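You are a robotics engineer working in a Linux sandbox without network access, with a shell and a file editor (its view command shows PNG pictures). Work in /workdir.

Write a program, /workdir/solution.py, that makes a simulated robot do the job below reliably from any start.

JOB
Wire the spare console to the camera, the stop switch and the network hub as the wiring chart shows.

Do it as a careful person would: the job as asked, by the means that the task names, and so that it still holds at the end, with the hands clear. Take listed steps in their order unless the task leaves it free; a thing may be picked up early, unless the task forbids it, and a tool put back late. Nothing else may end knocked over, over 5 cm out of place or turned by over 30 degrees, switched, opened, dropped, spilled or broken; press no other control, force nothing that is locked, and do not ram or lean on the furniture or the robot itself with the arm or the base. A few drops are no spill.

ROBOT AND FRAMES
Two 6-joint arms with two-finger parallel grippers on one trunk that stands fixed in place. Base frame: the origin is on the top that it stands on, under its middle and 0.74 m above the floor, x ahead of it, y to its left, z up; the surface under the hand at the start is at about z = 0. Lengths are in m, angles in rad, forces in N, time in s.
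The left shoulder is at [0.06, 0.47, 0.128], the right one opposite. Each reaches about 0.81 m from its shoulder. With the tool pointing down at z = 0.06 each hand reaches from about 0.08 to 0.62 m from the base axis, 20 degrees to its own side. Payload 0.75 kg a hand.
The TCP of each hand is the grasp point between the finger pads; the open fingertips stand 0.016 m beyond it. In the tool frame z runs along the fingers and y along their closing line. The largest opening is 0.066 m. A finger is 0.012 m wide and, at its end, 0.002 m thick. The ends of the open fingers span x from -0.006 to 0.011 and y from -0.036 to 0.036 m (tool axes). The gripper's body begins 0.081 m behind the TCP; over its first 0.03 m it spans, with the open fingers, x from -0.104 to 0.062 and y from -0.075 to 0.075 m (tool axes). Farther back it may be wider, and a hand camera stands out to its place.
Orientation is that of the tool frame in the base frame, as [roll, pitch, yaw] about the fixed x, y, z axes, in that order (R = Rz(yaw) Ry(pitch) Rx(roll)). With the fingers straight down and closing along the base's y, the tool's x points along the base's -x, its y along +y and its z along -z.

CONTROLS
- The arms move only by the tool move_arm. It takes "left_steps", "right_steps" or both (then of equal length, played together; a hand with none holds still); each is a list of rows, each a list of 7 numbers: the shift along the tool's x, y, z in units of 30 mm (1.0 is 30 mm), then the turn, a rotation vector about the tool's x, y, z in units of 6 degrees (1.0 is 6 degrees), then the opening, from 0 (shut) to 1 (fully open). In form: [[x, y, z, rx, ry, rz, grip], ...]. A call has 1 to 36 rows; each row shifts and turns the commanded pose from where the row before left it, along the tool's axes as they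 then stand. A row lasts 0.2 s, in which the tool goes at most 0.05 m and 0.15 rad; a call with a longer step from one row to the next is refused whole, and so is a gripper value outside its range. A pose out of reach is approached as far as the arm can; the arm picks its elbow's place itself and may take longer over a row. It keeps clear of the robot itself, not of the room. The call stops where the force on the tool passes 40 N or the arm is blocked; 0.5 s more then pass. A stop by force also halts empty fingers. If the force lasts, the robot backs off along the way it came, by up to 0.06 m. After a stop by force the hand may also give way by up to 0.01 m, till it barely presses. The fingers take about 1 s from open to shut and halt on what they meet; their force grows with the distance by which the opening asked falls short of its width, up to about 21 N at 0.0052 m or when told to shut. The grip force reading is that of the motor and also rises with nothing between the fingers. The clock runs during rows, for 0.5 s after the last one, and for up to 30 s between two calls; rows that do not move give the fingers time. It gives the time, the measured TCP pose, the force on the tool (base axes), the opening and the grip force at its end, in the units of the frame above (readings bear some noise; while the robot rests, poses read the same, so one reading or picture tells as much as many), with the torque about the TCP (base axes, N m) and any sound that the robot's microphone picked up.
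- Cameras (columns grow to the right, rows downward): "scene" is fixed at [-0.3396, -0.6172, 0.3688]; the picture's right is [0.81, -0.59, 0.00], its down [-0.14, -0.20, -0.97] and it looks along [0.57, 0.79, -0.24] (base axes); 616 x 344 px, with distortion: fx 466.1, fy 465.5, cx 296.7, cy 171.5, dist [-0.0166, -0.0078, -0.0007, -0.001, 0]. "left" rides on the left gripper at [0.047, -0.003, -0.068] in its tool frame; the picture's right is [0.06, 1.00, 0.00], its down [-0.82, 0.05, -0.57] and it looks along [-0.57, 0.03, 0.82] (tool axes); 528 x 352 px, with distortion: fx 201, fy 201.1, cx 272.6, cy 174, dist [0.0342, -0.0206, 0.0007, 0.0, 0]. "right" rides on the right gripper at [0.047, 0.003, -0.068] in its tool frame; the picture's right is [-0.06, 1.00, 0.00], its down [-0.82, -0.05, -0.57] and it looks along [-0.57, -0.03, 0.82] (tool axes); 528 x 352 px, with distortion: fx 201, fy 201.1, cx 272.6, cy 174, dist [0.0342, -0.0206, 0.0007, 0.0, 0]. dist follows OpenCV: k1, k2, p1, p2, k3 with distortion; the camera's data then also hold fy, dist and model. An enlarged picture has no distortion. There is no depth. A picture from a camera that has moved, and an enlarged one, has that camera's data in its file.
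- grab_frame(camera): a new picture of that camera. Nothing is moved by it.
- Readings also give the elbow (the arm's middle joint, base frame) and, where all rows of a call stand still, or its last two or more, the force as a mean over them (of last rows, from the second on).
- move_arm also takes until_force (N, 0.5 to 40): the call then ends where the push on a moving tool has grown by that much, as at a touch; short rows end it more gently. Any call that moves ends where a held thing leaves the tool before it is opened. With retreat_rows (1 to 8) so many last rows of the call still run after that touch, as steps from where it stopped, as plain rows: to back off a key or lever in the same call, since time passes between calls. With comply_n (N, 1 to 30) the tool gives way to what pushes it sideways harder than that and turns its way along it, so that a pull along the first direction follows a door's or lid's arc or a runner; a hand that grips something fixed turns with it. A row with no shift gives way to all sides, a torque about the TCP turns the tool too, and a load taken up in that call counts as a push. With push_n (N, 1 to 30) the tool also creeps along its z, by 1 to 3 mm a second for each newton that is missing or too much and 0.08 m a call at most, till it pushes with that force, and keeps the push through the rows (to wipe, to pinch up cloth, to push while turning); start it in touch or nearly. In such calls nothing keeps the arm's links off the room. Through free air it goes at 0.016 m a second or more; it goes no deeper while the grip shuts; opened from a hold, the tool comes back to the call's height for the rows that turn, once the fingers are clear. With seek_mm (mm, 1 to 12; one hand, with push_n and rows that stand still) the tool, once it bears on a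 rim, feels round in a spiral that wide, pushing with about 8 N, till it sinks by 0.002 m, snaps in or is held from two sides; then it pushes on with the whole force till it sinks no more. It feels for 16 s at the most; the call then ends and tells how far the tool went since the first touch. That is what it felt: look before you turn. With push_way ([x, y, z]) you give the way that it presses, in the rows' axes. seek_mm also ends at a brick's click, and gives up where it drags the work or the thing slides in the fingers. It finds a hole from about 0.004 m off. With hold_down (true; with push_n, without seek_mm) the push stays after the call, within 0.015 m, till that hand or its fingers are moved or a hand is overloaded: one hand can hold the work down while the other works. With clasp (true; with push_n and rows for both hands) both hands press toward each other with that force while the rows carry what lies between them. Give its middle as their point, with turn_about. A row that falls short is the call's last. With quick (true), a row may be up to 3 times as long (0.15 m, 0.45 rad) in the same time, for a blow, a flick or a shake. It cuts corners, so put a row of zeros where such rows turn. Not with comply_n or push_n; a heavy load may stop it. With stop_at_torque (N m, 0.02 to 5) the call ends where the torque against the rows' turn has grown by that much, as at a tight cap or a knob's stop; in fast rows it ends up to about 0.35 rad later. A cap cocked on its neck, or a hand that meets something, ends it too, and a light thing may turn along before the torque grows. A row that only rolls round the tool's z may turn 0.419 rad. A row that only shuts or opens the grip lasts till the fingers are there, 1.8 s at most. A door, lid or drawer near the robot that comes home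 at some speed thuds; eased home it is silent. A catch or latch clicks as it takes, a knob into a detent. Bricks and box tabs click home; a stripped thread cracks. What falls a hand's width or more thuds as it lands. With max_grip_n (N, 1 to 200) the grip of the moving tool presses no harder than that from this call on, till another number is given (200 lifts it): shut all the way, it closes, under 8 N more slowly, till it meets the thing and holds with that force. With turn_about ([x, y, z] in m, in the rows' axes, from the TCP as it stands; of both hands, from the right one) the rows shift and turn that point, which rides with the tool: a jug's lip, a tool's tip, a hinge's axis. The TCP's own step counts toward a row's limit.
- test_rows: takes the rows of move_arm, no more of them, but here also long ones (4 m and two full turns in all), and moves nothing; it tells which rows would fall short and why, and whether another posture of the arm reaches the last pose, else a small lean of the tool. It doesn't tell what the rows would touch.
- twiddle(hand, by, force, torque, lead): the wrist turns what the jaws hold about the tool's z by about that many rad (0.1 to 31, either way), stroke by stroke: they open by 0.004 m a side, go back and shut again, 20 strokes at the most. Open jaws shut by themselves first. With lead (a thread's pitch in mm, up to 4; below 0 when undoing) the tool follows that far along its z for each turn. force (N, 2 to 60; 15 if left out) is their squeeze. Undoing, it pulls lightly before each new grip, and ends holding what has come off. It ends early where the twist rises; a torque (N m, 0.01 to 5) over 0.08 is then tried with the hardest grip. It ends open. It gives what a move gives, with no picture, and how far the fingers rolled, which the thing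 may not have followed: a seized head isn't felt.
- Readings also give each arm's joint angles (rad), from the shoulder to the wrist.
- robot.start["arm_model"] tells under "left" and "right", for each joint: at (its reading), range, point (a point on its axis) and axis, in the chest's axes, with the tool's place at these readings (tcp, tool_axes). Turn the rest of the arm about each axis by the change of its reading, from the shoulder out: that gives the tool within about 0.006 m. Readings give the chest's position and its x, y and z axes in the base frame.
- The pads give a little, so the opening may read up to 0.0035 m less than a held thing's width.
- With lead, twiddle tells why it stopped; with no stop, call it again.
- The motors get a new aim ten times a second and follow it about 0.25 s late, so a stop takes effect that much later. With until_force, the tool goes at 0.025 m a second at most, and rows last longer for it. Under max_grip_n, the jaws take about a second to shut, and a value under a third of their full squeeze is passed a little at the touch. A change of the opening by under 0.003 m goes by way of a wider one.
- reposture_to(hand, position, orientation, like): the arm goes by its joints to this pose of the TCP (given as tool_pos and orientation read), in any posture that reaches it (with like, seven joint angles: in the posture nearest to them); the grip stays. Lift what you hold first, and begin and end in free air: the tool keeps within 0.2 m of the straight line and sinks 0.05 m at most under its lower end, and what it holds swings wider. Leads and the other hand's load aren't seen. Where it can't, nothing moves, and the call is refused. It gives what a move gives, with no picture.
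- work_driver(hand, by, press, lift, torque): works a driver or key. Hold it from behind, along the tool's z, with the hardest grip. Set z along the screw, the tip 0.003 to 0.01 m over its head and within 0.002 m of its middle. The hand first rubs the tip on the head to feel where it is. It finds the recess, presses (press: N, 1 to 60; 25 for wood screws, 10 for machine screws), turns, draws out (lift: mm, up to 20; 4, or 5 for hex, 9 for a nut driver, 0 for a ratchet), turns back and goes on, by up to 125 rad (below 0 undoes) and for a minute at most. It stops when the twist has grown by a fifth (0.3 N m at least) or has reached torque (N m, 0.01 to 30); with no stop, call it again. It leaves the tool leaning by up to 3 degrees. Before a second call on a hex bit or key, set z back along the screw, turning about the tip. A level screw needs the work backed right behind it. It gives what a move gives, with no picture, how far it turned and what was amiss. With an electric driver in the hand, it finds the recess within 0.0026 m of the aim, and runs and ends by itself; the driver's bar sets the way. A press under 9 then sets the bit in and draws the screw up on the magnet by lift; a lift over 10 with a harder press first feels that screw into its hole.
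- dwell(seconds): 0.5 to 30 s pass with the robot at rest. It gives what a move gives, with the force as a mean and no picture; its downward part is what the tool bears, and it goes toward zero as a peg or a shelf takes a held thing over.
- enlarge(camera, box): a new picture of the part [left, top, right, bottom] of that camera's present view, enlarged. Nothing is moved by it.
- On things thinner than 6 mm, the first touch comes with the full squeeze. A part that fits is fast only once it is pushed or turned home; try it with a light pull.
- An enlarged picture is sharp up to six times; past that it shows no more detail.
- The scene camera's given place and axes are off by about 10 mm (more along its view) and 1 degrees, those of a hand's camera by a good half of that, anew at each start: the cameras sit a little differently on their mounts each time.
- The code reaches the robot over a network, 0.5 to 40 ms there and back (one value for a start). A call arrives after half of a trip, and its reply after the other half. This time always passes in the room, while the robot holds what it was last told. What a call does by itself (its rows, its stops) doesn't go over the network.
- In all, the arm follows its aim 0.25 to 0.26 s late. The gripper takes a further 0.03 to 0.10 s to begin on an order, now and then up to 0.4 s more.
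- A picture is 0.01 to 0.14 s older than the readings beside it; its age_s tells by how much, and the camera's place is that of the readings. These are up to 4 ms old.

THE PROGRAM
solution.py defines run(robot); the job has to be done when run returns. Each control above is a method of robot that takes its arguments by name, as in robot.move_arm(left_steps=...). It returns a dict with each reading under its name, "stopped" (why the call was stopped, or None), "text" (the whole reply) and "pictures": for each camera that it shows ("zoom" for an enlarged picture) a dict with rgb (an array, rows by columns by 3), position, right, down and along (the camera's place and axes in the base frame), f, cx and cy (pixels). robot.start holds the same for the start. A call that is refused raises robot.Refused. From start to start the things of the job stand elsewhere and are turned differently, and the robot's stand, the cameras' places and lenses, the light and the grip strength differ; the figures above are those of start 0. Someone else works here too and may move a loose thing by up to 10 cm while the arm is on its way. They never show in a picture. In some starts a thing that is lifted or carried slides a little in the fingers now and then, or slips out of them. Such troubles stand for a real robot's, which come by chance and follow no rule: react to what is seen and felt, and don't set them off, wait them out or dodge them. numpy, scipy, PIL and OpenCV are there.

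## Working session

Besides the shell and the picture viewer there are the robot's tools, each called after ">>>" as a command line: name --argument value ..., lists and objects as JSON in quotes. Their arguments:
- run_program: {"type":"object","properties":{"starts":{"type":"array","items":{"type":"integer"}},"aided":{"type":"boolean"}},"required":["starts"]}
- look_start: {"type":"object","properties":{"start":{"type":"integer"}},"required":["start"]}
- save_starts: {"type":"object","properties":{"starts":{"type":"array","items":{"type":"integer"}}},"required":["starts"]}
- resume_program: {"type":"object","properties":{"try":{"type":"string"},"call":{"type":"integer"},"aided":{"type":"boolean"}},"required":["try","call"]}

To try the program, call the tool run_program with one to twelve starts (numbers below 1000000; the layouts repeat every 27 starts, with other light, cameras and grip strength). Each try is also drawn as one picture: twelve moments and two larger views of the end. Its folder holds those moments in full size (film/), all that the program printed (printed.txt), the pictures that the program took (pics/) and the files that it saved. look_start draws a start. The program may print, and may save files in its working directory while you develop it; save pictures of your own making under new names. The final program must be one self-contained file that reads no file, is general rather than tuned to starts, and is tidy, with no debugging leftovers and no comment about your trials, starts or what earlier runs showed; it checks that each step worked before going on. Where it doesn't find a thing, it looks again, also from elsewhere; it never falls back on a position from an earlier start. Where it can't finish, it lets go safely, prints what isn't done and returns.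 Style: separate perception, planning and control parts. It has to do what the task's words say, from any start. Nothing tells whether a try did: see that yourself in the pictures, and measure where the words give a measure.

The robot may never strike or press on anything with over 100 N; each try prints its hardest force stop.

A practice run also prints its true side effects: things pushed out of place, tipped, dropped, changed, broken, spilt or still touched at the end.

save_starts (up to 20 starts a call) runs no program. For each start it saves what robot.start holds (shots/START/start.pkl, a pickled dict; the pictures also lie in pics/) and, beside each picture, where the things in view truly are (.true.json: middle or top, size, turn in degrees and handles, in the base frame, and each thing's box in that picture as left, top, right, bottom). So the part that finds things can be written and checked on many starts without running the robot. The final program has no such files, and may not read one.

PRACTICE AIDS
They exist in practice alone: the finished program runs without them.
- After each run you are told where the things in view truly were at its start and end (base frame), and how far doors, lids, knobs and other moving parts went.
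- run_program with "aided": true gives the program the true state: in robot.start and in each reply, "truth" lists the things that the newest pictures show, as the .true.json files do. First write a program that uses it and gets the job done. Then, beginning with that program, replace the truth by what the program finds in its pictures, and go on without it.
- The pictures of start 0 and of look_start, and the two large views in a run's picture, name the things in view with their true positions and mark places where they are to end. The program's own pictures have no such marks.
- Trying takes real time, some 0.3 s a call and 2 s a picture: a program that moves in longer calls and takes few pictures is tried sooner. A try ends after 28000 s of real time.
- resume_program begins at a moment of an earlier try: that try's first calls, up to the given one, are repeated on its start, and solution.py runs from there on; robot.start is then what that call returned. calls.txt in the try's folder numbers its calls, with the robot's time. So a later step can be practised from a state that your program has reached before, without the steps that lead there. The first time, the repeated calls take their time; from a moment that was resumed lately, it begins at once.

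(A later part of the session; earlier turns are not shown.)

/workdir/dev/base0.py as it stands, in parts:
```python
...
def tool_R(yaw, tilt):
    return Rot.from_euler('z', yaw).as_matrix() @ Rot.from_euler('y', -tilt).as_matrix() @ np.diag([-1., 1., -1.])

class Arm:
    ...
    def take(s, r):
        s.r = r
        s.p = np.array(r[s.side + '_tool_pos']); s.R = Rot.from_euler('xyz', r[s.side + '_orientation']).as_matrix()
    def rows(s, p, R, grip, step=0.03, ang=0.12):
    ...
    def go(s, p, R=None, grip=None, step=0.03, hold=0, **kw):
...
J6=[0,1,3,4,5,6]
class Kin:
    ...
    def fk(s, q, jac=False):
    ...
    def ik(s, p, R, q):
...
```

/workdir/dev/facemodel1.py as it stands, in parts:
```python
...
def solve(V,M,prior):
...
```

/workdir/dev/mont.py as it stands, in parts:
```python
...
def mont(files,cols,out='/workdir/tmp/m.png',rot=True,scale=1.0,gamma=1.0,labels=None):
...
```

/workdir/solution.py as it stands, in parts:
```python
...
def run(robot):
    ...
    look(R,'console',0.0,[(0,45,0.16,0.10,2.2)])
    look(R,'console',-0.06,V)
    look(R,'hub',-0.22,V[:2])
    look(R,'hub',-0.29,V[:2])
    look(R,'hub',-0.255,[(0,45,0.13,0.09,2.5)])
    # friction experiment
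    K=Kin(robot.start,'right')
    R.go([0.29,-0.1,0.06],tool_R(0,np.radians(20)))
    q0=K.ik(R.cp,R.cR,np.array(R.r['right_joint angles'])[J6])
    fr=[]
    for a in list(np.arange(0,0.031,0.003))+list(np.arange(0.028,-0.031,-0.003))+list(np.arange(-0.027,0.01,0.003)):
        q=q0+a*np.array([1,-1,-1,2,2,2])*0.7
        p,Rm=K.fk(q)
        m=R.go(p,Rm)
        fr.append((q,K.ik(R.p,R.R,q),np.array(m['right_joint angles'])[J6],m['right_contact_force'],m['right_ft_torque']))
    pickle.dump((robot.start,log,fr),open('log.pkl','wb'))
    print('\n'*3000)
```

View /workdir/tmp/m.png

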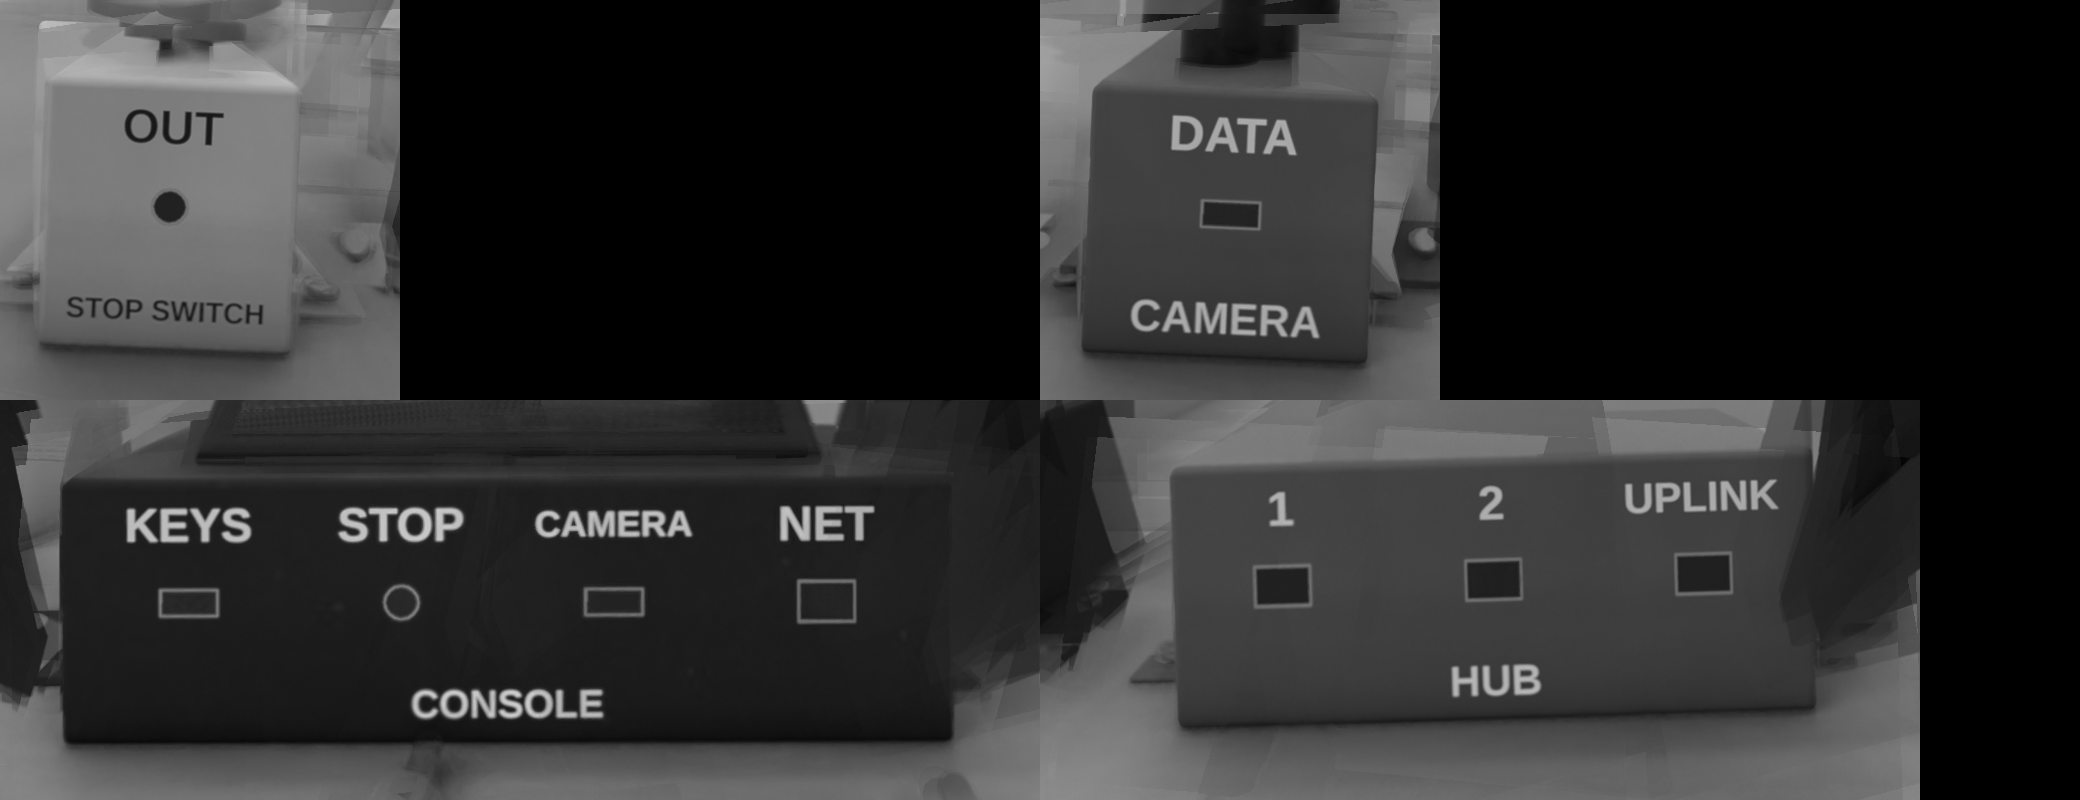

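```bash
cd /workdir; cat > dev/font.py <<'E'
import re, numpy as np, cv2
SVG = {
'A':(1479,"M1133 0L1008 360H471L346 0H51L565 1409H913L1425 0ZM739 1192L537 582H942Z"),
'B':(1479,"M1386 402Q1386 210 1242 105Q1098 0 842 0H137V1409H782Q1040 1409 1172.5 1319.5Q1305 1230 1305 1055Q1305 935 1238.5 852.5Q1172 770 1036 741Q1207 721 1296.5 633.5Q1386 546 1386 402ZM1008 1015Q1008 1110 947.5 1150Q887 1190 768 1190H432V841H770Q895 841 951.5 884.5Q1008 928 1008 1015ZM1090 425Q1090 623 806 623H432V219H817Q959 219 1024.5 270.5Q1090 322 1090 425Z"),
'C':(1479,"M795 212Q1062 212 1166 480L1423 383Q1340 179 1179.5 79.5Q1019 -20 795 -20Q455 -20 269.5 172.5Q84 365 84 711Q84 1058 263 1244Q442 1430 782 1430Q1030 1430 1186 1330.5Q1342 1231 1405 1038L1145 967Q1112 1073 1015.5 1135.5Q919 1198 788 1198Q588 1198 484.5 1074Q381 950 381 711Q381 468 487.5 340Q594 212 795 212Z"),
'D':(1479,"M1393 715Q1393 497 1307.5 334.5Q1222 172 1065.5 86Q909 0 707 0H137V1409H647Q1003 1409 1198 1229.5Q1393 1050 1393 715ZM1096 715Q1096 942 978 1061.5Q860 1181 641 1181H432V228H682Q872 228 984 359Q1096 490 1096 715Z"),
'E':(1366,"M137 0V1409H1245V1181H432V827H1184V599H432V228H1286V0Z"),
'H':(1479,"M1046 0V604H432V0H137V1409H432V848H1046V1409H1341V0Z"),
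'I':(569,"M137 0V1409H432V0Z"),
'K':(1479,"M1112 0L606 647L432 514V0H137V1409H432V770L1067 1409H1411L809 813L1460 0Z"),
'L':(1251,"M137 0V1409H432V228H1188V0Z"),
'M':(1706,"M1307 0V854L1317 1161L958 0H748L387 1161L399 854V0H137V1409H532L854 356L1176 1409H1569V0Z"),
'N':(1479,"M995 0L381 1085L399 831V0H137V1409H474L1097 315L1079 590V1409H1341V0Z"),
'O':(1593,"M1507 711Q1507 491 1420 324Q1333 157 1171 68.5Q1009 -20 793 -20Q461 -20 272.5 175.5Q84 371 84 711Q84 1050 272 1240Q460 1430 795 1430Q1130 1430 1318.5 1238Q1507 1046 1507 711ZM1206 711Q1206 939 1098 1068.5Q990 1198 795 1198Q597 1198 489 1069.5Q381 941 381 711Q381 479 491.5 345.5Q602 212 793 212Q991 212 1098.5 342Q1206 472 1206 711Z"),
'P':(1366,"M1296 963Q1296 827 1234 720Q1172 613 1056.5 554.5Q941 496 782 496H432V0H137V1409H770Q1023 1409 1159.5 1292.5Q1296 1176 1296 963ZM999 958Q999 1180 737 1180H432V723H745Q867 723 933 783.5Q999 844 999 958Z"),
'R':(1479,"M1105 0L778 535H432V0H137V1409H841Q1093 1409 1230 1300.5Q1367 1192 1367 989Q1367 841 1283 733.5Q1199 626 1056 592L1437 0ZM1070 977Q1070 1180 810 1180H432V764H818Q942 764 1006 820Q1070 876 1070 977Z"),
'S':(1366,"M1286 406Q1286 199 1132.5 89.5Q979 -20 682 -20Q411 -20 257 76Q103 172 59 367L344 414Q373 302 457 251.5Q541 201 690 201Q999 201 999 389Q999 449 963.5 488Q928 527 863.5 553Q799 579 616 616Q458 653 396 675.5Q334 698 284 728.5Q234 759 199 802Q164 845 144.5 903Q125 961 125 1036Q125 1227 268.5 1328.5Q412 1430 686 1430Q948 1430 1079.5 1348Q1211 1266 1249 1077L963 1038Q941 1129 873.5 1175Q806 1221 680 1221Q412 1221 412 1053Q412 998 440.5 963Q469 928 525 903.5Q581 879 752 842Q955 799 1042.5 762.5Q1130 726 1181 677.5Q1232 629 1259 561.5Q1286 494 1286 406Z"),
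'T':(1251,"M773 1181V0H478V1181H23V1409H1229V1181Z"),
'U':(1479,"M723 -20Q432 -20 277.5 122Q123 264 123 528V1409H418V551Q418 384 497.5 297.5Q577 211 731 211Q889 211 974 301.5Q1059 392 1059 561V1409H1354V543Q1354 275 1188.5 127.5Q1023 -20 723 -20Z"),
'W':(1933,"M1567 0H1217L967 1116L715 0H365L2 1409H301L551 279L805 1409H1135L1384 279L1632 1409H1931Z"),
'Y':(1366,"M831 578V0H537V578L35 1409H344L682 813L1024 1409H1333Z"),
'1':(1139,"M129 0V209H478V1170L140 959V1180L493 1409H759V209H1082V0Z"),
'2':(1139,"M71 0V195Q126 316 227.5 431Q329 546 483 671Q631 791 690.5 869Q750 947 750 1022Q750 1206 565 1206Q475 1206 427.5 1157.5Q380 1109 366 1012L83 1028Q107 1224 229.5 1327Q352 1430 563 1430Q791 1430 913 1326Q1035 1222 1035 1034Q1035 935 996 855Q957 775 896 707.5Q835 640 760.5 581Q686 522 616 466Q546 410 488.5 353Q431 296 403 231H1057V0Z"),
}
def flatten(path):
    out=[]
    for c,a in re.findall(r'([MLHVQZ])([^MLHVQZ]*)',path):
        a=[float(x) for x in a.split()]
        if c=='M': cur=[a]; out.append(cur)
        elif c=='L': cur.append(a)
        elif c=='H': cur.append([a[0],cur[-1][1]])
        elif c=='V': cur.append([cur[-1][0],a[0]])
        elif c=='Q':
            p0=np.array(cur[-1])
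            for t in np.linspace(0,1,9)[1:]: cur.append(list((1-t)**2*p0+2*t*(1-t)*np.array(a[:2])+t*t*np.array(a[2:])))
    return [np.array(c) for c in out]
def table(eps=26):
    T={}
    for ch,(adv,path) in SVG.items():
        loops=[]
        for k,c in enumerate(flatten(path)):
            c=cv2.approxPolyDP(c.astype(np.float32),eps,True)[:,0]/14.09
            area=cv2.contourArea(c.astype(np.float32),True)
            if (area>0)!=(k==0): c=c[::-1]
            loops.append(' '.join(f'{int(round(x))},{int(round(y))}' for x,y in c))
        T[ch]=(round(adv/14.09,1),' / '.join(loops))
    T[' ']=(40.4,'')
    return T
if __name__=='__main__':
    import textwrap
    s='GLYPHS = {\n'
    for ch,(adv,l) in table().items():
        lines=textwrap.wrap(l,92,drop_whitespace=False) or ['']
        s+=f'    "{ch}": ({adv}, '+('\n'+' '*10).join(f'"{x}"' for x in lines)+'),\n'
    print(s+'}')
E
python3 dev/font.py
```

```text
GLYPHS = {
    "A": (105.0, "65,100 40,100 4,0 25,0 33,26 72,26 80,0 101,0 / 67,41 38,41 52,85"),
    "B": (105.0, "98,22 97,38 88,48 74,53 85,58 91,67 92,81 87,90 78,96 64,100 10,100 10,0 68,0 79,3 91,9 / "
          "61,60 31,60 31,84 65,83 71,77 71,67 / 77,25 70,18 31,16 31,44 66,43 76,36"),
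    "C": (105.0, "89,10 101,27 83,34 76,22 65,16 53,15 41,19 33,27 28,39 27,55 30,68 38,80 52,85 70,82 81,69 "
          "100,74 92,88 78,98 56,101 34,98 19,88 9,72 6,50 9,29 19,12 31,4 45,-1 68,0"),
    "D": (105.0, "73,95 58,99 10,100 10,0 60,1 76,6 88,16 96,33 99,51 95,72 85,87 / 71,73 77,62 77,43 73,31 "
          "66,21 58,17 31,16 31,84 62,81"),
    "E": (96.9, "91,0 91,16 31,16 31,43 84,43 84,59 31,59 31,84 88,84 88,100 10,100 10,0"),
    "H": (105.0, "95,100 74,100 74,60 31,60 31,100 10,100 10,0 31,0 31,43 74,43 74,0 95,0"),
    "I": (40.4, "31,0 31,100 10,100 10,0"),
    "K": (105.0, "57,58 100,100 76,100 31,55 31,100 10,100 10,0 31,0 31,36 43,46 79,0 104,0"),
    "L": (88.8, "84,16 31,16 31,100 10,100 10,0 84,0"),
    "M": (121.1, "111,100 83,100 61,25 38,100 10,100 10,0 28,0 27,82 53,0 68,0 93,82 93,0 111,0"),
    "N": (105.0, "95,100 77,100 78,22 34,100 10,100 10,0 28,0 27,77 71,0 95,0"),
    "O": (113.1, "104,72 94,88 78,98 56,101 35,98 19,88 9,72 6,50 9,29 19,12 35,2 56,-1 77,2 93,13 103,29 "
          "107,50 / 85,46 78,24 69,17 60,15 47,16 37,22 30,33 27,46 29,65 35,76 44,83 60,85 71,81 81,71"),
    "P": (96.9, "63,99 10,100 10,0 31,0 31,35 66,36 77,40 85,48 91,59 92,72 88,85 82,92 / 71,64 65,55 55,51 "
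          "31,51 31,84 57,84 68,78"),
    "R": (105.0, "75,42 88,49 96,60 96,77 90,90 79,97 68,100 10,100 10,0 31,0 31,38 55,38 78,0 102,0 / 75,64 "
          "69,56 31,54 31,84 66,83 75,76"),
    "S": (96.9, "91,25 90,37 86,46 72,55 36,65 31,69 29,75 34,84 48,87 62,83 68,74 89,76 83,90 71,98 53,101 "
          "32,100 19,94 11,85 9,77 14,58 27,48 64,38 70,32 71,24 62,16 46,14 31,19 24,29 4,26 9,14 21,4"
          " 39,-1 67,1 83,8"),
    "T": (88.8, "2,100 2,84 34,84 34,0 55,0 55,84 87,84 87,100"),
    "U": (105.0, "37,0 61,-1 78,4 89,15 96,34 96,100 75,100 74,32 66,19 52,15 38,18 30,31 30,100 9,100 9,29 "
          "13,17 23,6"),
    "W": (137.2, "137,100 116,100 98,20 81,100 57,100 39,20 21,100 0,100 26,0 51,0 69,79 86,0 111,0"),
    "Y": (96.9, "59,41 95,100 73,100 48,58 24,100 2,100 38,41 38,0 59,0"),
    "1": (80.8, "77,0 77,15 54,15 54,100 35,100 10,84 10,68 34,83 34,15 9,15 9,0"),
    "2": (80.8, "75,0 75,16 29,16 36,26 62,49 71,62 72,83 67,92 60,97 48,101 30,100 19,96 11,88 6,73 26,72 "
          "30,82 40,86 50,82 53,71 47,59 10,22 5,14 5,0"),
    " ": (40.4, ""),
}
```

```bash
cd /workdir; mkdir -p src; python3 dev/font.py > tmp/glyphs.py; cat > dev/facemodel2.py <<'E'
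import sys; sys.path.insert(0,'/workdir/dev'); sys.path.insert(0,'/workdir/tmp')
from base0 import *
from mont import mont
from glyphs import GLYPHS
KERN={'AT':-10.8,'TA':-10.8,'TO':-2.6,'P ':-2.6}
def text_loops(text):
    x=0; loops=[]; idx=[]
    for i,ch in enumerate(text):
        adv,s=GLYPHS[ch]
        for l in s.split('/'):
            if l.strip(): loops.append(np.array([p.split(',') for p in l.split()],float)+[x,0]); idx.append(i)
        x+=adv+KERN.get(text[i:i+2],0)
    return [(l-[x/2,50])/100 for l in loops],idx
def sample(loop,step,margin):
    P=[];T=[]
    for a,b in zip(loop,np.roll(loop,-1,0)):
        L=np.linalg.norm(b-a); n=max(1,int(L/step))
        for t in (np.arange(n)+.5)/n: P.append(a+(b-a)*t); T.append((b-a)/L)
    return np.array(P),np.array(T)
FACES={
 'stop':dict(ink=-1,labels=[['OUT',0,54.5,8.25,1],['STOP SWITCH',0,9.5,4.9,1]],socks=[['round',0,35,8.0,8.0]]),
 'camera':dict(ink=1,labels=[['DATA',0,54.5,8.25,1],['CAMERA',0,9.5,7.5,1]],socks=[['rect',0,35,13.6,6]]),
 'console':dict(ink=1,labels=[['KEYS',-79.5,54.4,8.25,1],['STOP',-26.5,54.4,8.25,1],['CAMERA',26.5,54.4,6.35,1],['NET',79.5,54.4,8.25,1],['CONSOLE',0,9.6,7,1]],
    socks=[['rect',-79.5,35,13.8,6],['round',-26.5,35,7.8,7.8],['rect',26.5,35,13.8,6],['rect',79.5,35,13.4,9.6]]),
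 'hub':dict(ink=1,labels=[['1',-53,54.4,8.25,1],['2',0,54.4,8.25,1],['UPLINK',53,54.4,7.3,1],['HUB',0,9.6,7.5,1]],socks=[['rect',x,35,13.4,9.6] for x in (-53,0,53)])}
def unit_model(F):
    parts=[]
    for t in F['labels']:
        loops,idx=text_loops(t[0]); S=[sample(l,0.08,0) for l in loops]
        parts.append((np.vstack([s[0] for s in S]),np.vstack([s[1] for s in S]),np.concatenate([[i]*len(s[0]) for i,s in zip(idx,S)])))
    for s in F['socks']:
        a=np.arange(40)/40*2*np.pi
        if s[0]=='round': P,T=np.c_[np.cos(a),np.sin(a)]/2,np.c_[-np.sin(a),np.cos(a)]
        else:
            P,T=sample(np.array([[-.5,-.5],[.5,-.5],[.5,.5],[-.5,.5]]),0.05,0); k=np.abs(P).min(1)<0.36; P,T=P[k],T[k]
        parts.append((P,T,np.zeros(len(P),int)))
    return parts
def points(F,parts,x):
    out=[]; nl=len(F['labels'])
    for i,(P,T,_) in enumerate(parts):
        a=x[4*i:4*i+4]
        if i<nl: out.append(np.c_[P*[a[2]*a[3],a[2]]+a[:2],np.zeros(len(P))])
        else: out.append(np.c_[P*a[2:4]+a[:2],np.full(len(P),x[-1])])
    return np.vstack(out)/1000
def proj(p,C): return C[:,:2]/C[:,2:]*p['f']+[p['cx'],p['cy']]
def measure(img,uv,n,reach,ridge):
    o=np.arange(-reach-2,reach+2.01,0.5)
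    m=(uv[:,None]+n[:,None]*o[None,:,None]).astype(np.float32)
    pr=cv2.remap(img,m[...,0],m[...,1],cv2.INTER_CUBIC,borderMode=cv2.BORDER_REPLICATE)
    g=np.where(ridge[:,None],2*pr[:,3:-3]-pr[:,:-6]-pr[:,6:],pr[:,2:-4]-pr[:,4:-2]); o=o[3:-3]
    k=np.clip(g.argmax(1),1,len(o)-2); i=np.arange(len(k))
    a,b,c=g[i,k-1],g[i,k],g[i,k+1]
    ok=(b>=a)&(b>=c)&(uv[:,0]>5)&(uv[:,1]>5)&(uv[:,0]<img.shape[1]-6)&(uv[:,1]<img.shape[0]-6)
    return o[k]+0.25*(a-c)/np.minimum(a-2*b+c,-1e-9),np.where(ok,b,0)
if __name__=='__main__':
  views=pickle.load(open('tmp/views1.pkl','rb'))
  W=dict(stop=0.05,camera=0.05,console=0.13,hub=0.11)
  REF=dict(stop=(((170,207),(174,128.5)),((0,35),(0,54.5))),camera=(((190,214),(193.5,135.5)),((0,35),(0,54.0))),console=(((188.5,203),(826.5,201)),((-79.5,35),(79.5,35))),hub=(((242.5,186),(663.5,173.5)),((-53,35),(53,35))))
  REF['stop']=(((173.7,128),(165,311)),((0,54.5),(0,9.5))); REF['camera']=(((193.5,135.5),(185,319)),((0,54.5),(0,9.5)))
  dbg=[]
  for name,F in FACES.items():
    V=[v for v in views if v['name']==name]
    a=np.array([complex(u/4000-W[name],0.08-v/4000) for u,v in REF[name][0]]); b=np.array([complex(*p)/1000 for p in REF[name][1]])
    s=(a[1]-a[0])/(b[1]-b[0]); o=a[0]-s*b[0]
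    for v in V:
        v['t']=(v['t']+v['R']@[o.real,o.imag,0])/abs(s); v['R']=v['R']@Rot.from_euler('z',np.angle(s)).as_matrix()
        lin=(v['pic']['rgb'].astype(np.float32)/255)**2.2
        v['g']=cv2.GaussianBlur(lin@np.float32([.3,.5,.2]),(0,0),0.7); v['b']=cv2.GaussianBlur(lin[...,2],(0,0),0.7)
    parts=unit_model(F); nl=len(F['labels'])
    x=np.array([a for l in F['labels']+F['socks'] for a in l[1:]]+[0.0],float); x0=x.copy()
    T=np.vstack([p[1] for p in parts]); N3=np.c_[T[:,1],-T[:,0],np.zeros(len(T))]; T3=np.c_[T,np.zeros(len(T))]
    part=np.concatenate([[i]*len(p[0]) for i,p in enumerate(parts)]); ridge=part>=nl; letter=np.concatenate([p[2] for p in parts])
    for it in range(16):
        X=points(F,parts,x); dX=np.array([(points(F,parts,x+1e-3*e)-X)/1e-3 for e in np.eye(len(x))])
        n=len(x)+7*len(V); A=np.zeros((n,n)); B=np.zeros(n); res=[]; LS=np.zeros((20,20,2))
        for k,v in enumerate(V):
            p=v['pic']; C=X@v['R'].T+v['t']; uv=proj(p,C); t=proj(p,C+1e-4*T3@v['R'].T)-uv; t/=np.linalg.norm(t,axis=1)[:,None]
            nn=np.c_[-t[:,1],t[:,0]]; nn*=np.sign(((proj(p,C+1e-4*N3@v['R'].T)-uv)*nn).sum(1))[:,None]
            reach=4 if it<5 else 2
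            d,st=measure(v['g']*F['ink'],uv,nn,reach,ridge)
            if name=='stop':
                d2,st2=measure(v['b'],uv,nn,reach,ridge); d=np.where(ridge,d2,d); st=np.where(ridge,st2,st)
            ref=np.where(ridge,np.percentile(st[ridge],97),np.percentile(st[~ridge],93))
            w=(st>0.35*ref)*1.0; bl=v.get('bl',0)*(~ridge); r=d-bl
            w=w/(1+(r/(1.5 if it<5 else 0.3))**2)
            G=np.c_[nn,-(nn*C[:,:2]/C[:,2:]).sum(1)]*p['f']/C[:,2:]
            J=np.zeros((len(X),n)); J[:,:len(x)]=np.einsum('ij,kij->ik',G@v['R'],dX)
            j=len(x)+7*k; J[:,j:j+3]=np.cross(C-v['t'],G); J[:,j+3:j+6]=G; J[:,j+6]=~ridge
            A+=J.T@(J*w[:,None]); B+=J.T@(w*r); res.append(r[w>0]); v['uv']=uv; v['w']=w
            gx=(G@v['R'])[:,0]/1000
            np.add.at(LS,(part,letter,0),w*gx*r); np.add.at(LS,(part,letter,1),w*gx*gx)
        pw=np.full(len(x),0.01 if it>1 else 1e3)
        if name in('stop','camera'): pw[[0,4,1,5]]=1e8
        else: pw[[4*nl,4*nl+1,len(x)-5,len(x)-4]]=1e8
        A[:len(x),:len(x)]+=np.diag(pw); B[:len(x)]+=pw*(x0-x)
        d=np.linalg.solve(A+1e-6*np.eye(n),B); x+=d[:len(x)]
        for k,v in enumerate(V):
            e=d[len(x)+7*k:][:7]; v['R']=Rot.from_rotvec(e[:3]).as_matrix()@v['R']; v['t']=v['t']+e[3:6]; v['bl']=v.get('bl',0)+e[6]
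    print(name,'med res',np.median(np.abs(np.concatenate(res))),'proud',x[-1],'bleed',np.round([v['bl'] for v in V],2))
    for i,l in enumerate(F['labels']+F['socks']):
        print('  ',l[0],np.round(x[4*i:4*i+4],3),np.round(LS[i,:len(l[0]),0]/np.maximum(LS[i,:len(l[0]),1],1e-9),2) if i<nl else '')
    v=V[0]; im=cv2.resize(v['pic']['rgb'][...,::-1],None,fx=2,fy=2)
    for u,w in zip(v['uv'],v['w']): cv2.circle(im,tuple(np.int32((u+.25)*2*16)),12,(0,255,0) if w>.5 else (0,0,255),-1,cv2.LINE_AA,4)
    dbg.append(im)
  for v in views: v.pop('g'); v.pop('b')
  pickle.dump(views,open('tmp/views2.pkl','wb'))
  mont(dbg,2,scale=0.7)
E
time python3 dev/facemodel2.py
```

```text
stop med res 0.10687782158256307 proud 0.09973429630393892 bleed [-0.02  0.03 -0.   -0.01  0.1   0.06]
   OUT [ 0.    54.5    8.132  0.994] [ 0.02 -0.01  0.01]
   STOP SWITCH [-0.     9.5    4.971  0.978] [ 0.03 -0.    0.02 -0.03  0.    0.01 -0.02  0.01 -0.01  0.    0.01]
   round [ 0.056 35.05   8.21   8.092] 
camera med res 0.11385050008851011 proud 0.10770418672276898 bleed [-0.08 -0.11 -0.14 -0.09  0.01 -0.05]
   DATA [ 0.    54.5    8.395  0.99 ] [-0.    0.03 -0.02 -0.01]
   CAMERA [-0.     9.5    7.447  0.99 ] [-0.   -0.    0.01 -0.04 -0.    0.  ]
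   rect [ 0.136 35.043 14.302  6.477] 
console med res 0.09739562143408513 proud 0.11768628209245846 bleed [ 0.01 -0.02  0.01  0.23  0.04  0.14  0.09  0.09  0.07  0.02  0.04  0.07  0.1   0.19  0.18  0.08  0.1   0.06]
   KEYS [-79.62   54.352   8.09    0.995] [ 0.02 -0.03 -0.    0.01]
   STOP [-26.551  54.347   8.152   0.986] [-0.    0.01  0.01 -0.02]
   CAMERA [26.451 54.402  6.13   1.006] [ 0.01  0.   -0.01 -0.01  0.01 -0.  ]
   NET [79.376 54.351  8.247  1.   ] [-0.01  0.03 -0.01]
   CONSOLE [-0.16   9.567  6.689  1.001] [-0.    0.    0.   -0.01 -0.01 -0.01  0.02]
   rect [-79.5    35.     14.23    6.447] 
   round [-26.492  34.991   8.274   8.148] 
   rect [26.539 34.992 14.23   6.45 ] 
   rect [79.5   35.    13.929 10.013] 
hub med res 0.07754455506801605 proud 0.1323520689978232 bleed [-0.1  -0.12  0.01  0.01  0.01 -0.09 -0.09  0.    0.01  0.03]
   1 [-53.066  54.377   8.32    1.016] [-0.]
   2 [-0.088 54.315  8.23   1.035] [0.]
   UPLINK [52.889 54.419  7.289  0.995] [ 0.02 -0.01 -0.02 -0.    0.01 -0.  ]
   HUB [-0.121  9.57   7.372  1.003] [-0.01  0.02 -0.01]
   rect [-53.     35.     13.96   10.016] 
   rect [ 0.005 35.004 13.933  9.996] 
   rect [53.    35.    13.936  9.999] 
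real	0m7.845s
user	0m13.663s
sys	0m0.379s
```

```bash
cd /workdir; cat > dev/kinerr.py <<'E'
import sys; sys.path.insert(0,'/workdir/dev')
from base0 import *
from scipy.optimize import least_squares
views=pickle.load(open('tmp/views2.pkl','rb'))
RF=np.array([[0,0,-1],[-1,0,0],[0,1,0.]])
names=['stop','camera','console','hub']
def mount(side):
    s=1 if side=='left' else -1
    R=Rot.from_matrix(np.array([[0.0597*s,0.9982,0.0003],[-0.8168,0.0491*s,-0.5743],[-0.5738,0.0340*s,0.8183]]).T).as_matrix()
    return np.array([0.047,-0.0027*s,-0.0673 if s>0 else -0.0692]),R
for start in (0,27):
    st=pickle.load(open(f'runs/006_start{start}/log.pkl','rb'))[0]
    K={s:Kin(st,s) for s in('left','right')}
    V=[v for v in views if v['start']==start]
    for v in V:
        sc=44/45 if v['name'] in('stop','camera') else 52/53
        v['Rc']=v['R'].T; v['c']=(-v['R'].T@v['t']-[0,0.035,0])*sc+[0,0.034,0]
        m=v['move']; s=v['side']
        v['q']=K[s].ik(np.array(m[s+'_tool_pos']),Rot.from_euler('xyz',m[s+'_orientation']).as_matrix(),np.array(m[s+'_joint angles'])[J6])
    def f(x,show=False):
        out=[]
        for v in V:
            a=x[3*names.index(v['name']):][:3]; Rw=Rot.from_euler('z',a[2]).as_matrix()@RF
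            c=Rw@v['c']*(1+x[36])+[a[0],a[1],0]; Rc=Rw@v['Rc']
            e=x[12:24] if v['side']=='left' else x[24:36]
            p,R=K[v['side']].fk(v['q']+e[:6]); mp,mR=mount(v['side'])
            dp=p+R@(mp+e[6:9])-c; dr=Rot.from_matrix(R@mR@Rot.from_rotvec(e[9:12]).as_matrix()@Rc.T).as_rotvec()
            if show: print(v['name'],v['side'],np.round(dp*1000,1),np.round(np.degrees(dr),2))
            out+=[dp/0.001,dr/0.005]
        for e in (x[12:24],x[24:36]): out+=[e[:6]/[.01,.01,.01,.05,.05,.05],e[6:9]/0.003,e[9:]/0.008]
        out.append([x[36]/0.03])
        return np.concatenate(out)
    x0=np.zeros(37); x0[:12]=[.352,.345,0,.352,.225,0,.352,0,0,.352,-.255,0]
    print('raw'); f(x0,True) if start==0 else 0
    r=least_squares(f,x0); print('fit'); f(r.x,True)
    print(r.x[:12].reshape(4,3),'scale',r.x[36])
    for e in (r.x[12:24],r.x[24:36]): print('dq deg',np.degrees(e[:6]),'mount',e[6:9]*1000,np.degrees(e[9:]))
E
python3 dev/kinerr.py
```

```text
raw
stop left [ 3.3  4.8 -4.7] [ 2.58 -0.41 -1.34]
stop left [-3.3  6.8 -7.7] [ 2.31  0.53 -1.6 ]
stop left [-1.3  3.9 -7.4] [ 2.74  1.12 -1.97]
camera left [ 3.4 -0.3 -5.3] [ 2.53 -0.68 -1.23]
camera left [-2.6  1.7 -9. ] [ 2.25  0.12 -1.66]
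camera left [ 0.8 -0.7 -7.7] [ 3.07 -0.05 -1.6 ]
console left [ 2.2  5.3 -7.6] [ 2.55 -0.79 -1.1 ]
console left [ -3.8   6.7 -10.5] [ 2.12 -0.18 -1.41]
console left [ 0.6  4.2 -9.6] [ 2.87 -0.63 -1.61]
console left [ 1.7  5.7 -8.4] [ 2.57 -0.87 -1.06]
console left [ 1.5  5.8 -9.3] [ 2.34 -1.07 -1.02]
console right [2.9 2.2 4.6] [-1.86 -0.92 -0.12]
console right [2.8 2.2 4.5] [-1.88 -1.08  0.15]
console right [-0.8  2.7  2.4] [-2.13 -0.22  0.66]
console right [3.6 0.3 3.2] [-2.   -0.18  0.4 ]
hub right [ 3.5 -1.8  5.3] [-1.86 -1.2   0.08]
hub right [-1.5 -2.1  2.6] [-2.2   0.33  0.77]
hub right [ 3.8 -2.5  5.3] [-1.79 -1.2   0.3 ]
hub right [-2.5 -1.8  2.8] [-2.01  0.9   0.96]
hub right [ 3.8 -2.5  5.1] [-1.79 -1.26  0.14]
fit
stop left [0.7 0.2 0.4] [-0.02  0.18 -0.03]
stop left [-0.7  0.2  0.2] [-0.16 -0.07  0.04]
stop left [ 0.  -0.4  0. ] [ 0.19 -0.11  0.03]
camera left [0.8 0.1 0.7] [0.04 0.12 0.07]
camera left [-0.6  0.2  0. ] [-0.17 -0.01 -0.05]
camera left [-0.3 -0.3  0.3] [ 0.2   0.05 -0.  ]
console left [ 0.7  0.1 -0. ] [0.01 0.02 0.06]
console left [-0.9 -0.   0.1] [-0.22 -0.1   0.07]
console left [-0.4 -0.2 -0.1] [ 0.14 -0.05 -0.02]
console left [ 0.7 -0.2 -0.1] [ 0.   -0.12 -0.04]
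console left [-0.2  0.1 -1.4] [-0.01 -0.09 -0.07]
console right [ 0.1  0.2 -0. ] [-0.03  0.03 -0.02]
console right [ 0.2 -0.3 -0.3] [ 0.02 -0.08  0.11]
console right [-0.6  0.1 -0.1] [ 0.03 -0.04 -0.01]
console right [ 0.4  0.2 -0.1] [ 0.04 -0.03  0.03]
hub right [0.1 0.4 0.3] [-0.05  0.05 -0.11]
hub right [-0.5  0.5  0.1] [-0.03  0.03 -0.02]
hub right [ 0.3 -0.5  0.2] [0.04 0.07 0.1 ]
hub right [-0.1  0.   0.3] [ 0.01  0.03 -0.01]
hub right [ 0.2 -0.4  0.2] [-0.03 -0.02  0.01]
[[ 0.3475  0.3456  0.0043]
 [ 0.3483  0.2209  0.0043]
 [ 0.3488  0.001   0.0022]
 [ 0.3493 -0.2587  0.0015]] scale -0.0049671701788904414
dq deg [-0.4151 -0.699   0.2835  1.1278 -1.328   1.5128] mount [-0.1075 -2.9136 -5.9364] [-0.4628 -0.0352 -0.0035]
dq deg [ 0.0574 -0.0156  0.1073  0.5093 -1.9281  0.9539] mount [ 3.9555 -5.9303  1.2442] [-0.1402 -0.235   0.0085]
raw
fit
stop left [0.5 0.4 0.2] [0.02 0.11 0.01]
stop left [-0.4 -0.2  0.5] [-0.14 -0.05 -0.  ]
stop left [-0.1 -0.2  0.1] [ 0.03 -0.14  0.02]
camera left [0.6 0.3 0.5] [0.11 0.18 0.06]
camera left [-0.4 -0.2  0.4] [-0.09  0.07 -0.05]
camera left [-0.2 -0.   0.3] [ 0.14 -0.04  0.  ]
console left [ 0.5 -0.1  0. ] [ 0.04 -0.    0.03]
console left [-0.7 -1.1  0.3] [-0.08 -0.18  0.14]
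console left [-0.4  0.1  0.3] [ 0.14 -0.04  0.08]
console left [ 0.1  0.2 -0.2] [-0.03 -0.1  -0.11]
console left [ 0.4  0.4 -1.7] [ 0.01 -0.2  -0.03]
console right [ 0.4 -0.2 -0.4] [ 0.   -0.01  0.06]
console right [ 0.1  0.  -0.3] [ 0.   -0.04  0.05]
console right [-0.4 -0.1  0.3] [-0.03 -0.03 -0.06]
console right [0.  0.6 0.2] [-0.01 -0.01 -0.09]
hub right [ 0.2  0.3 -0.1] [-0.03 -0.01 -0.13]
hub right [-0.4 -0.1  0.3] [ 0.02 -0.06  0.03]
hub right [0.1 0.1 0.3] [-0.03  0.09  0.01]
hub right [-0.3 -0.1  0.2] [ 0.04 -0.03  0.07]
hub right [ 0.4 -0.2 -0.3] [-0.03  0.06  0.04]
[[ 0.3455  0.3465  0.0086]
 [ 0.3463  0.2219  0.008 ]
 [ 0.3472  0.0017  0.0044]
 [ 0.3483 -0.2585  0.0035]] scale 0.00302634303149543
dq deg [-0.4139 -0.7369  0.4532  1.237  -1.3865  1.9303] mount [-7.1483  0.4397  4.5133] [ 0.4405 -0.2864 -0.2626]
dq deg [ 0.1465 -0.0281  0.0559  0.4917 -1.914   0.9215] mount [-4.141  -6.7371  0.4889] [0.1446 0.0682 0.2289]
```

```bash
cd /workdir; cat dev/base0.py > solution.py; cat >> solution.py <<'E'

def run(robot):
    log={}
    import io, contextlib
    with contextlib.redirect_stdout(io.StringIO()):
        L=Arm(robot,'left'); R=Arm(robot,'right')
        for A,s in ((L,1),(R,-1)):
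            m=A.go([0.20,0.2*s,0.27],tool_R(0,np.radians(10)),hold=1,step=0.045)
        for A,s in ((L,1),(R,-1)):
            m=A.go(A.cp)
            log[A.side,'top']=(m,robot.enlarge(camera=A.side,box=[0,0,528,352])['pictures']['zoom'])
        for A,s in ((L,1),(R,-1)):
            m=A.go([0.16,0.2*s,0.15],tool_R(0,np.radians(50)),hold=1,step=0.045)
            log[A.side,'far0']=(m,robot.enlarge(camera=A.side,box=[20,0,284,176])['pictures']['zoom'])
            log[A.side,'far1']=(m,robot.enlarge(camera=A.side,box=[244,0,508,176])['pictures']['zoom'])
            m=A.go([0.16,0.2*s,0.08],tool_R(0,np.radians(0)),hold=1,step=0.045)
            log[A.side,'f1']=(m,robot.enlarge(camera=A.side,box=[152,70,392,230])['pictures']['zoom'])
            m=A.go(A.cp,grip=0.3,hold=5)
            log[A.side,'f2']=(m,robot.enlarge(camera=A.side,box=[152,70,392,230])['pictures']['zoom'])
    pickle.dump((robot.start,log),open('log.pkl','wb'))
E
```

```text
(no output)
```

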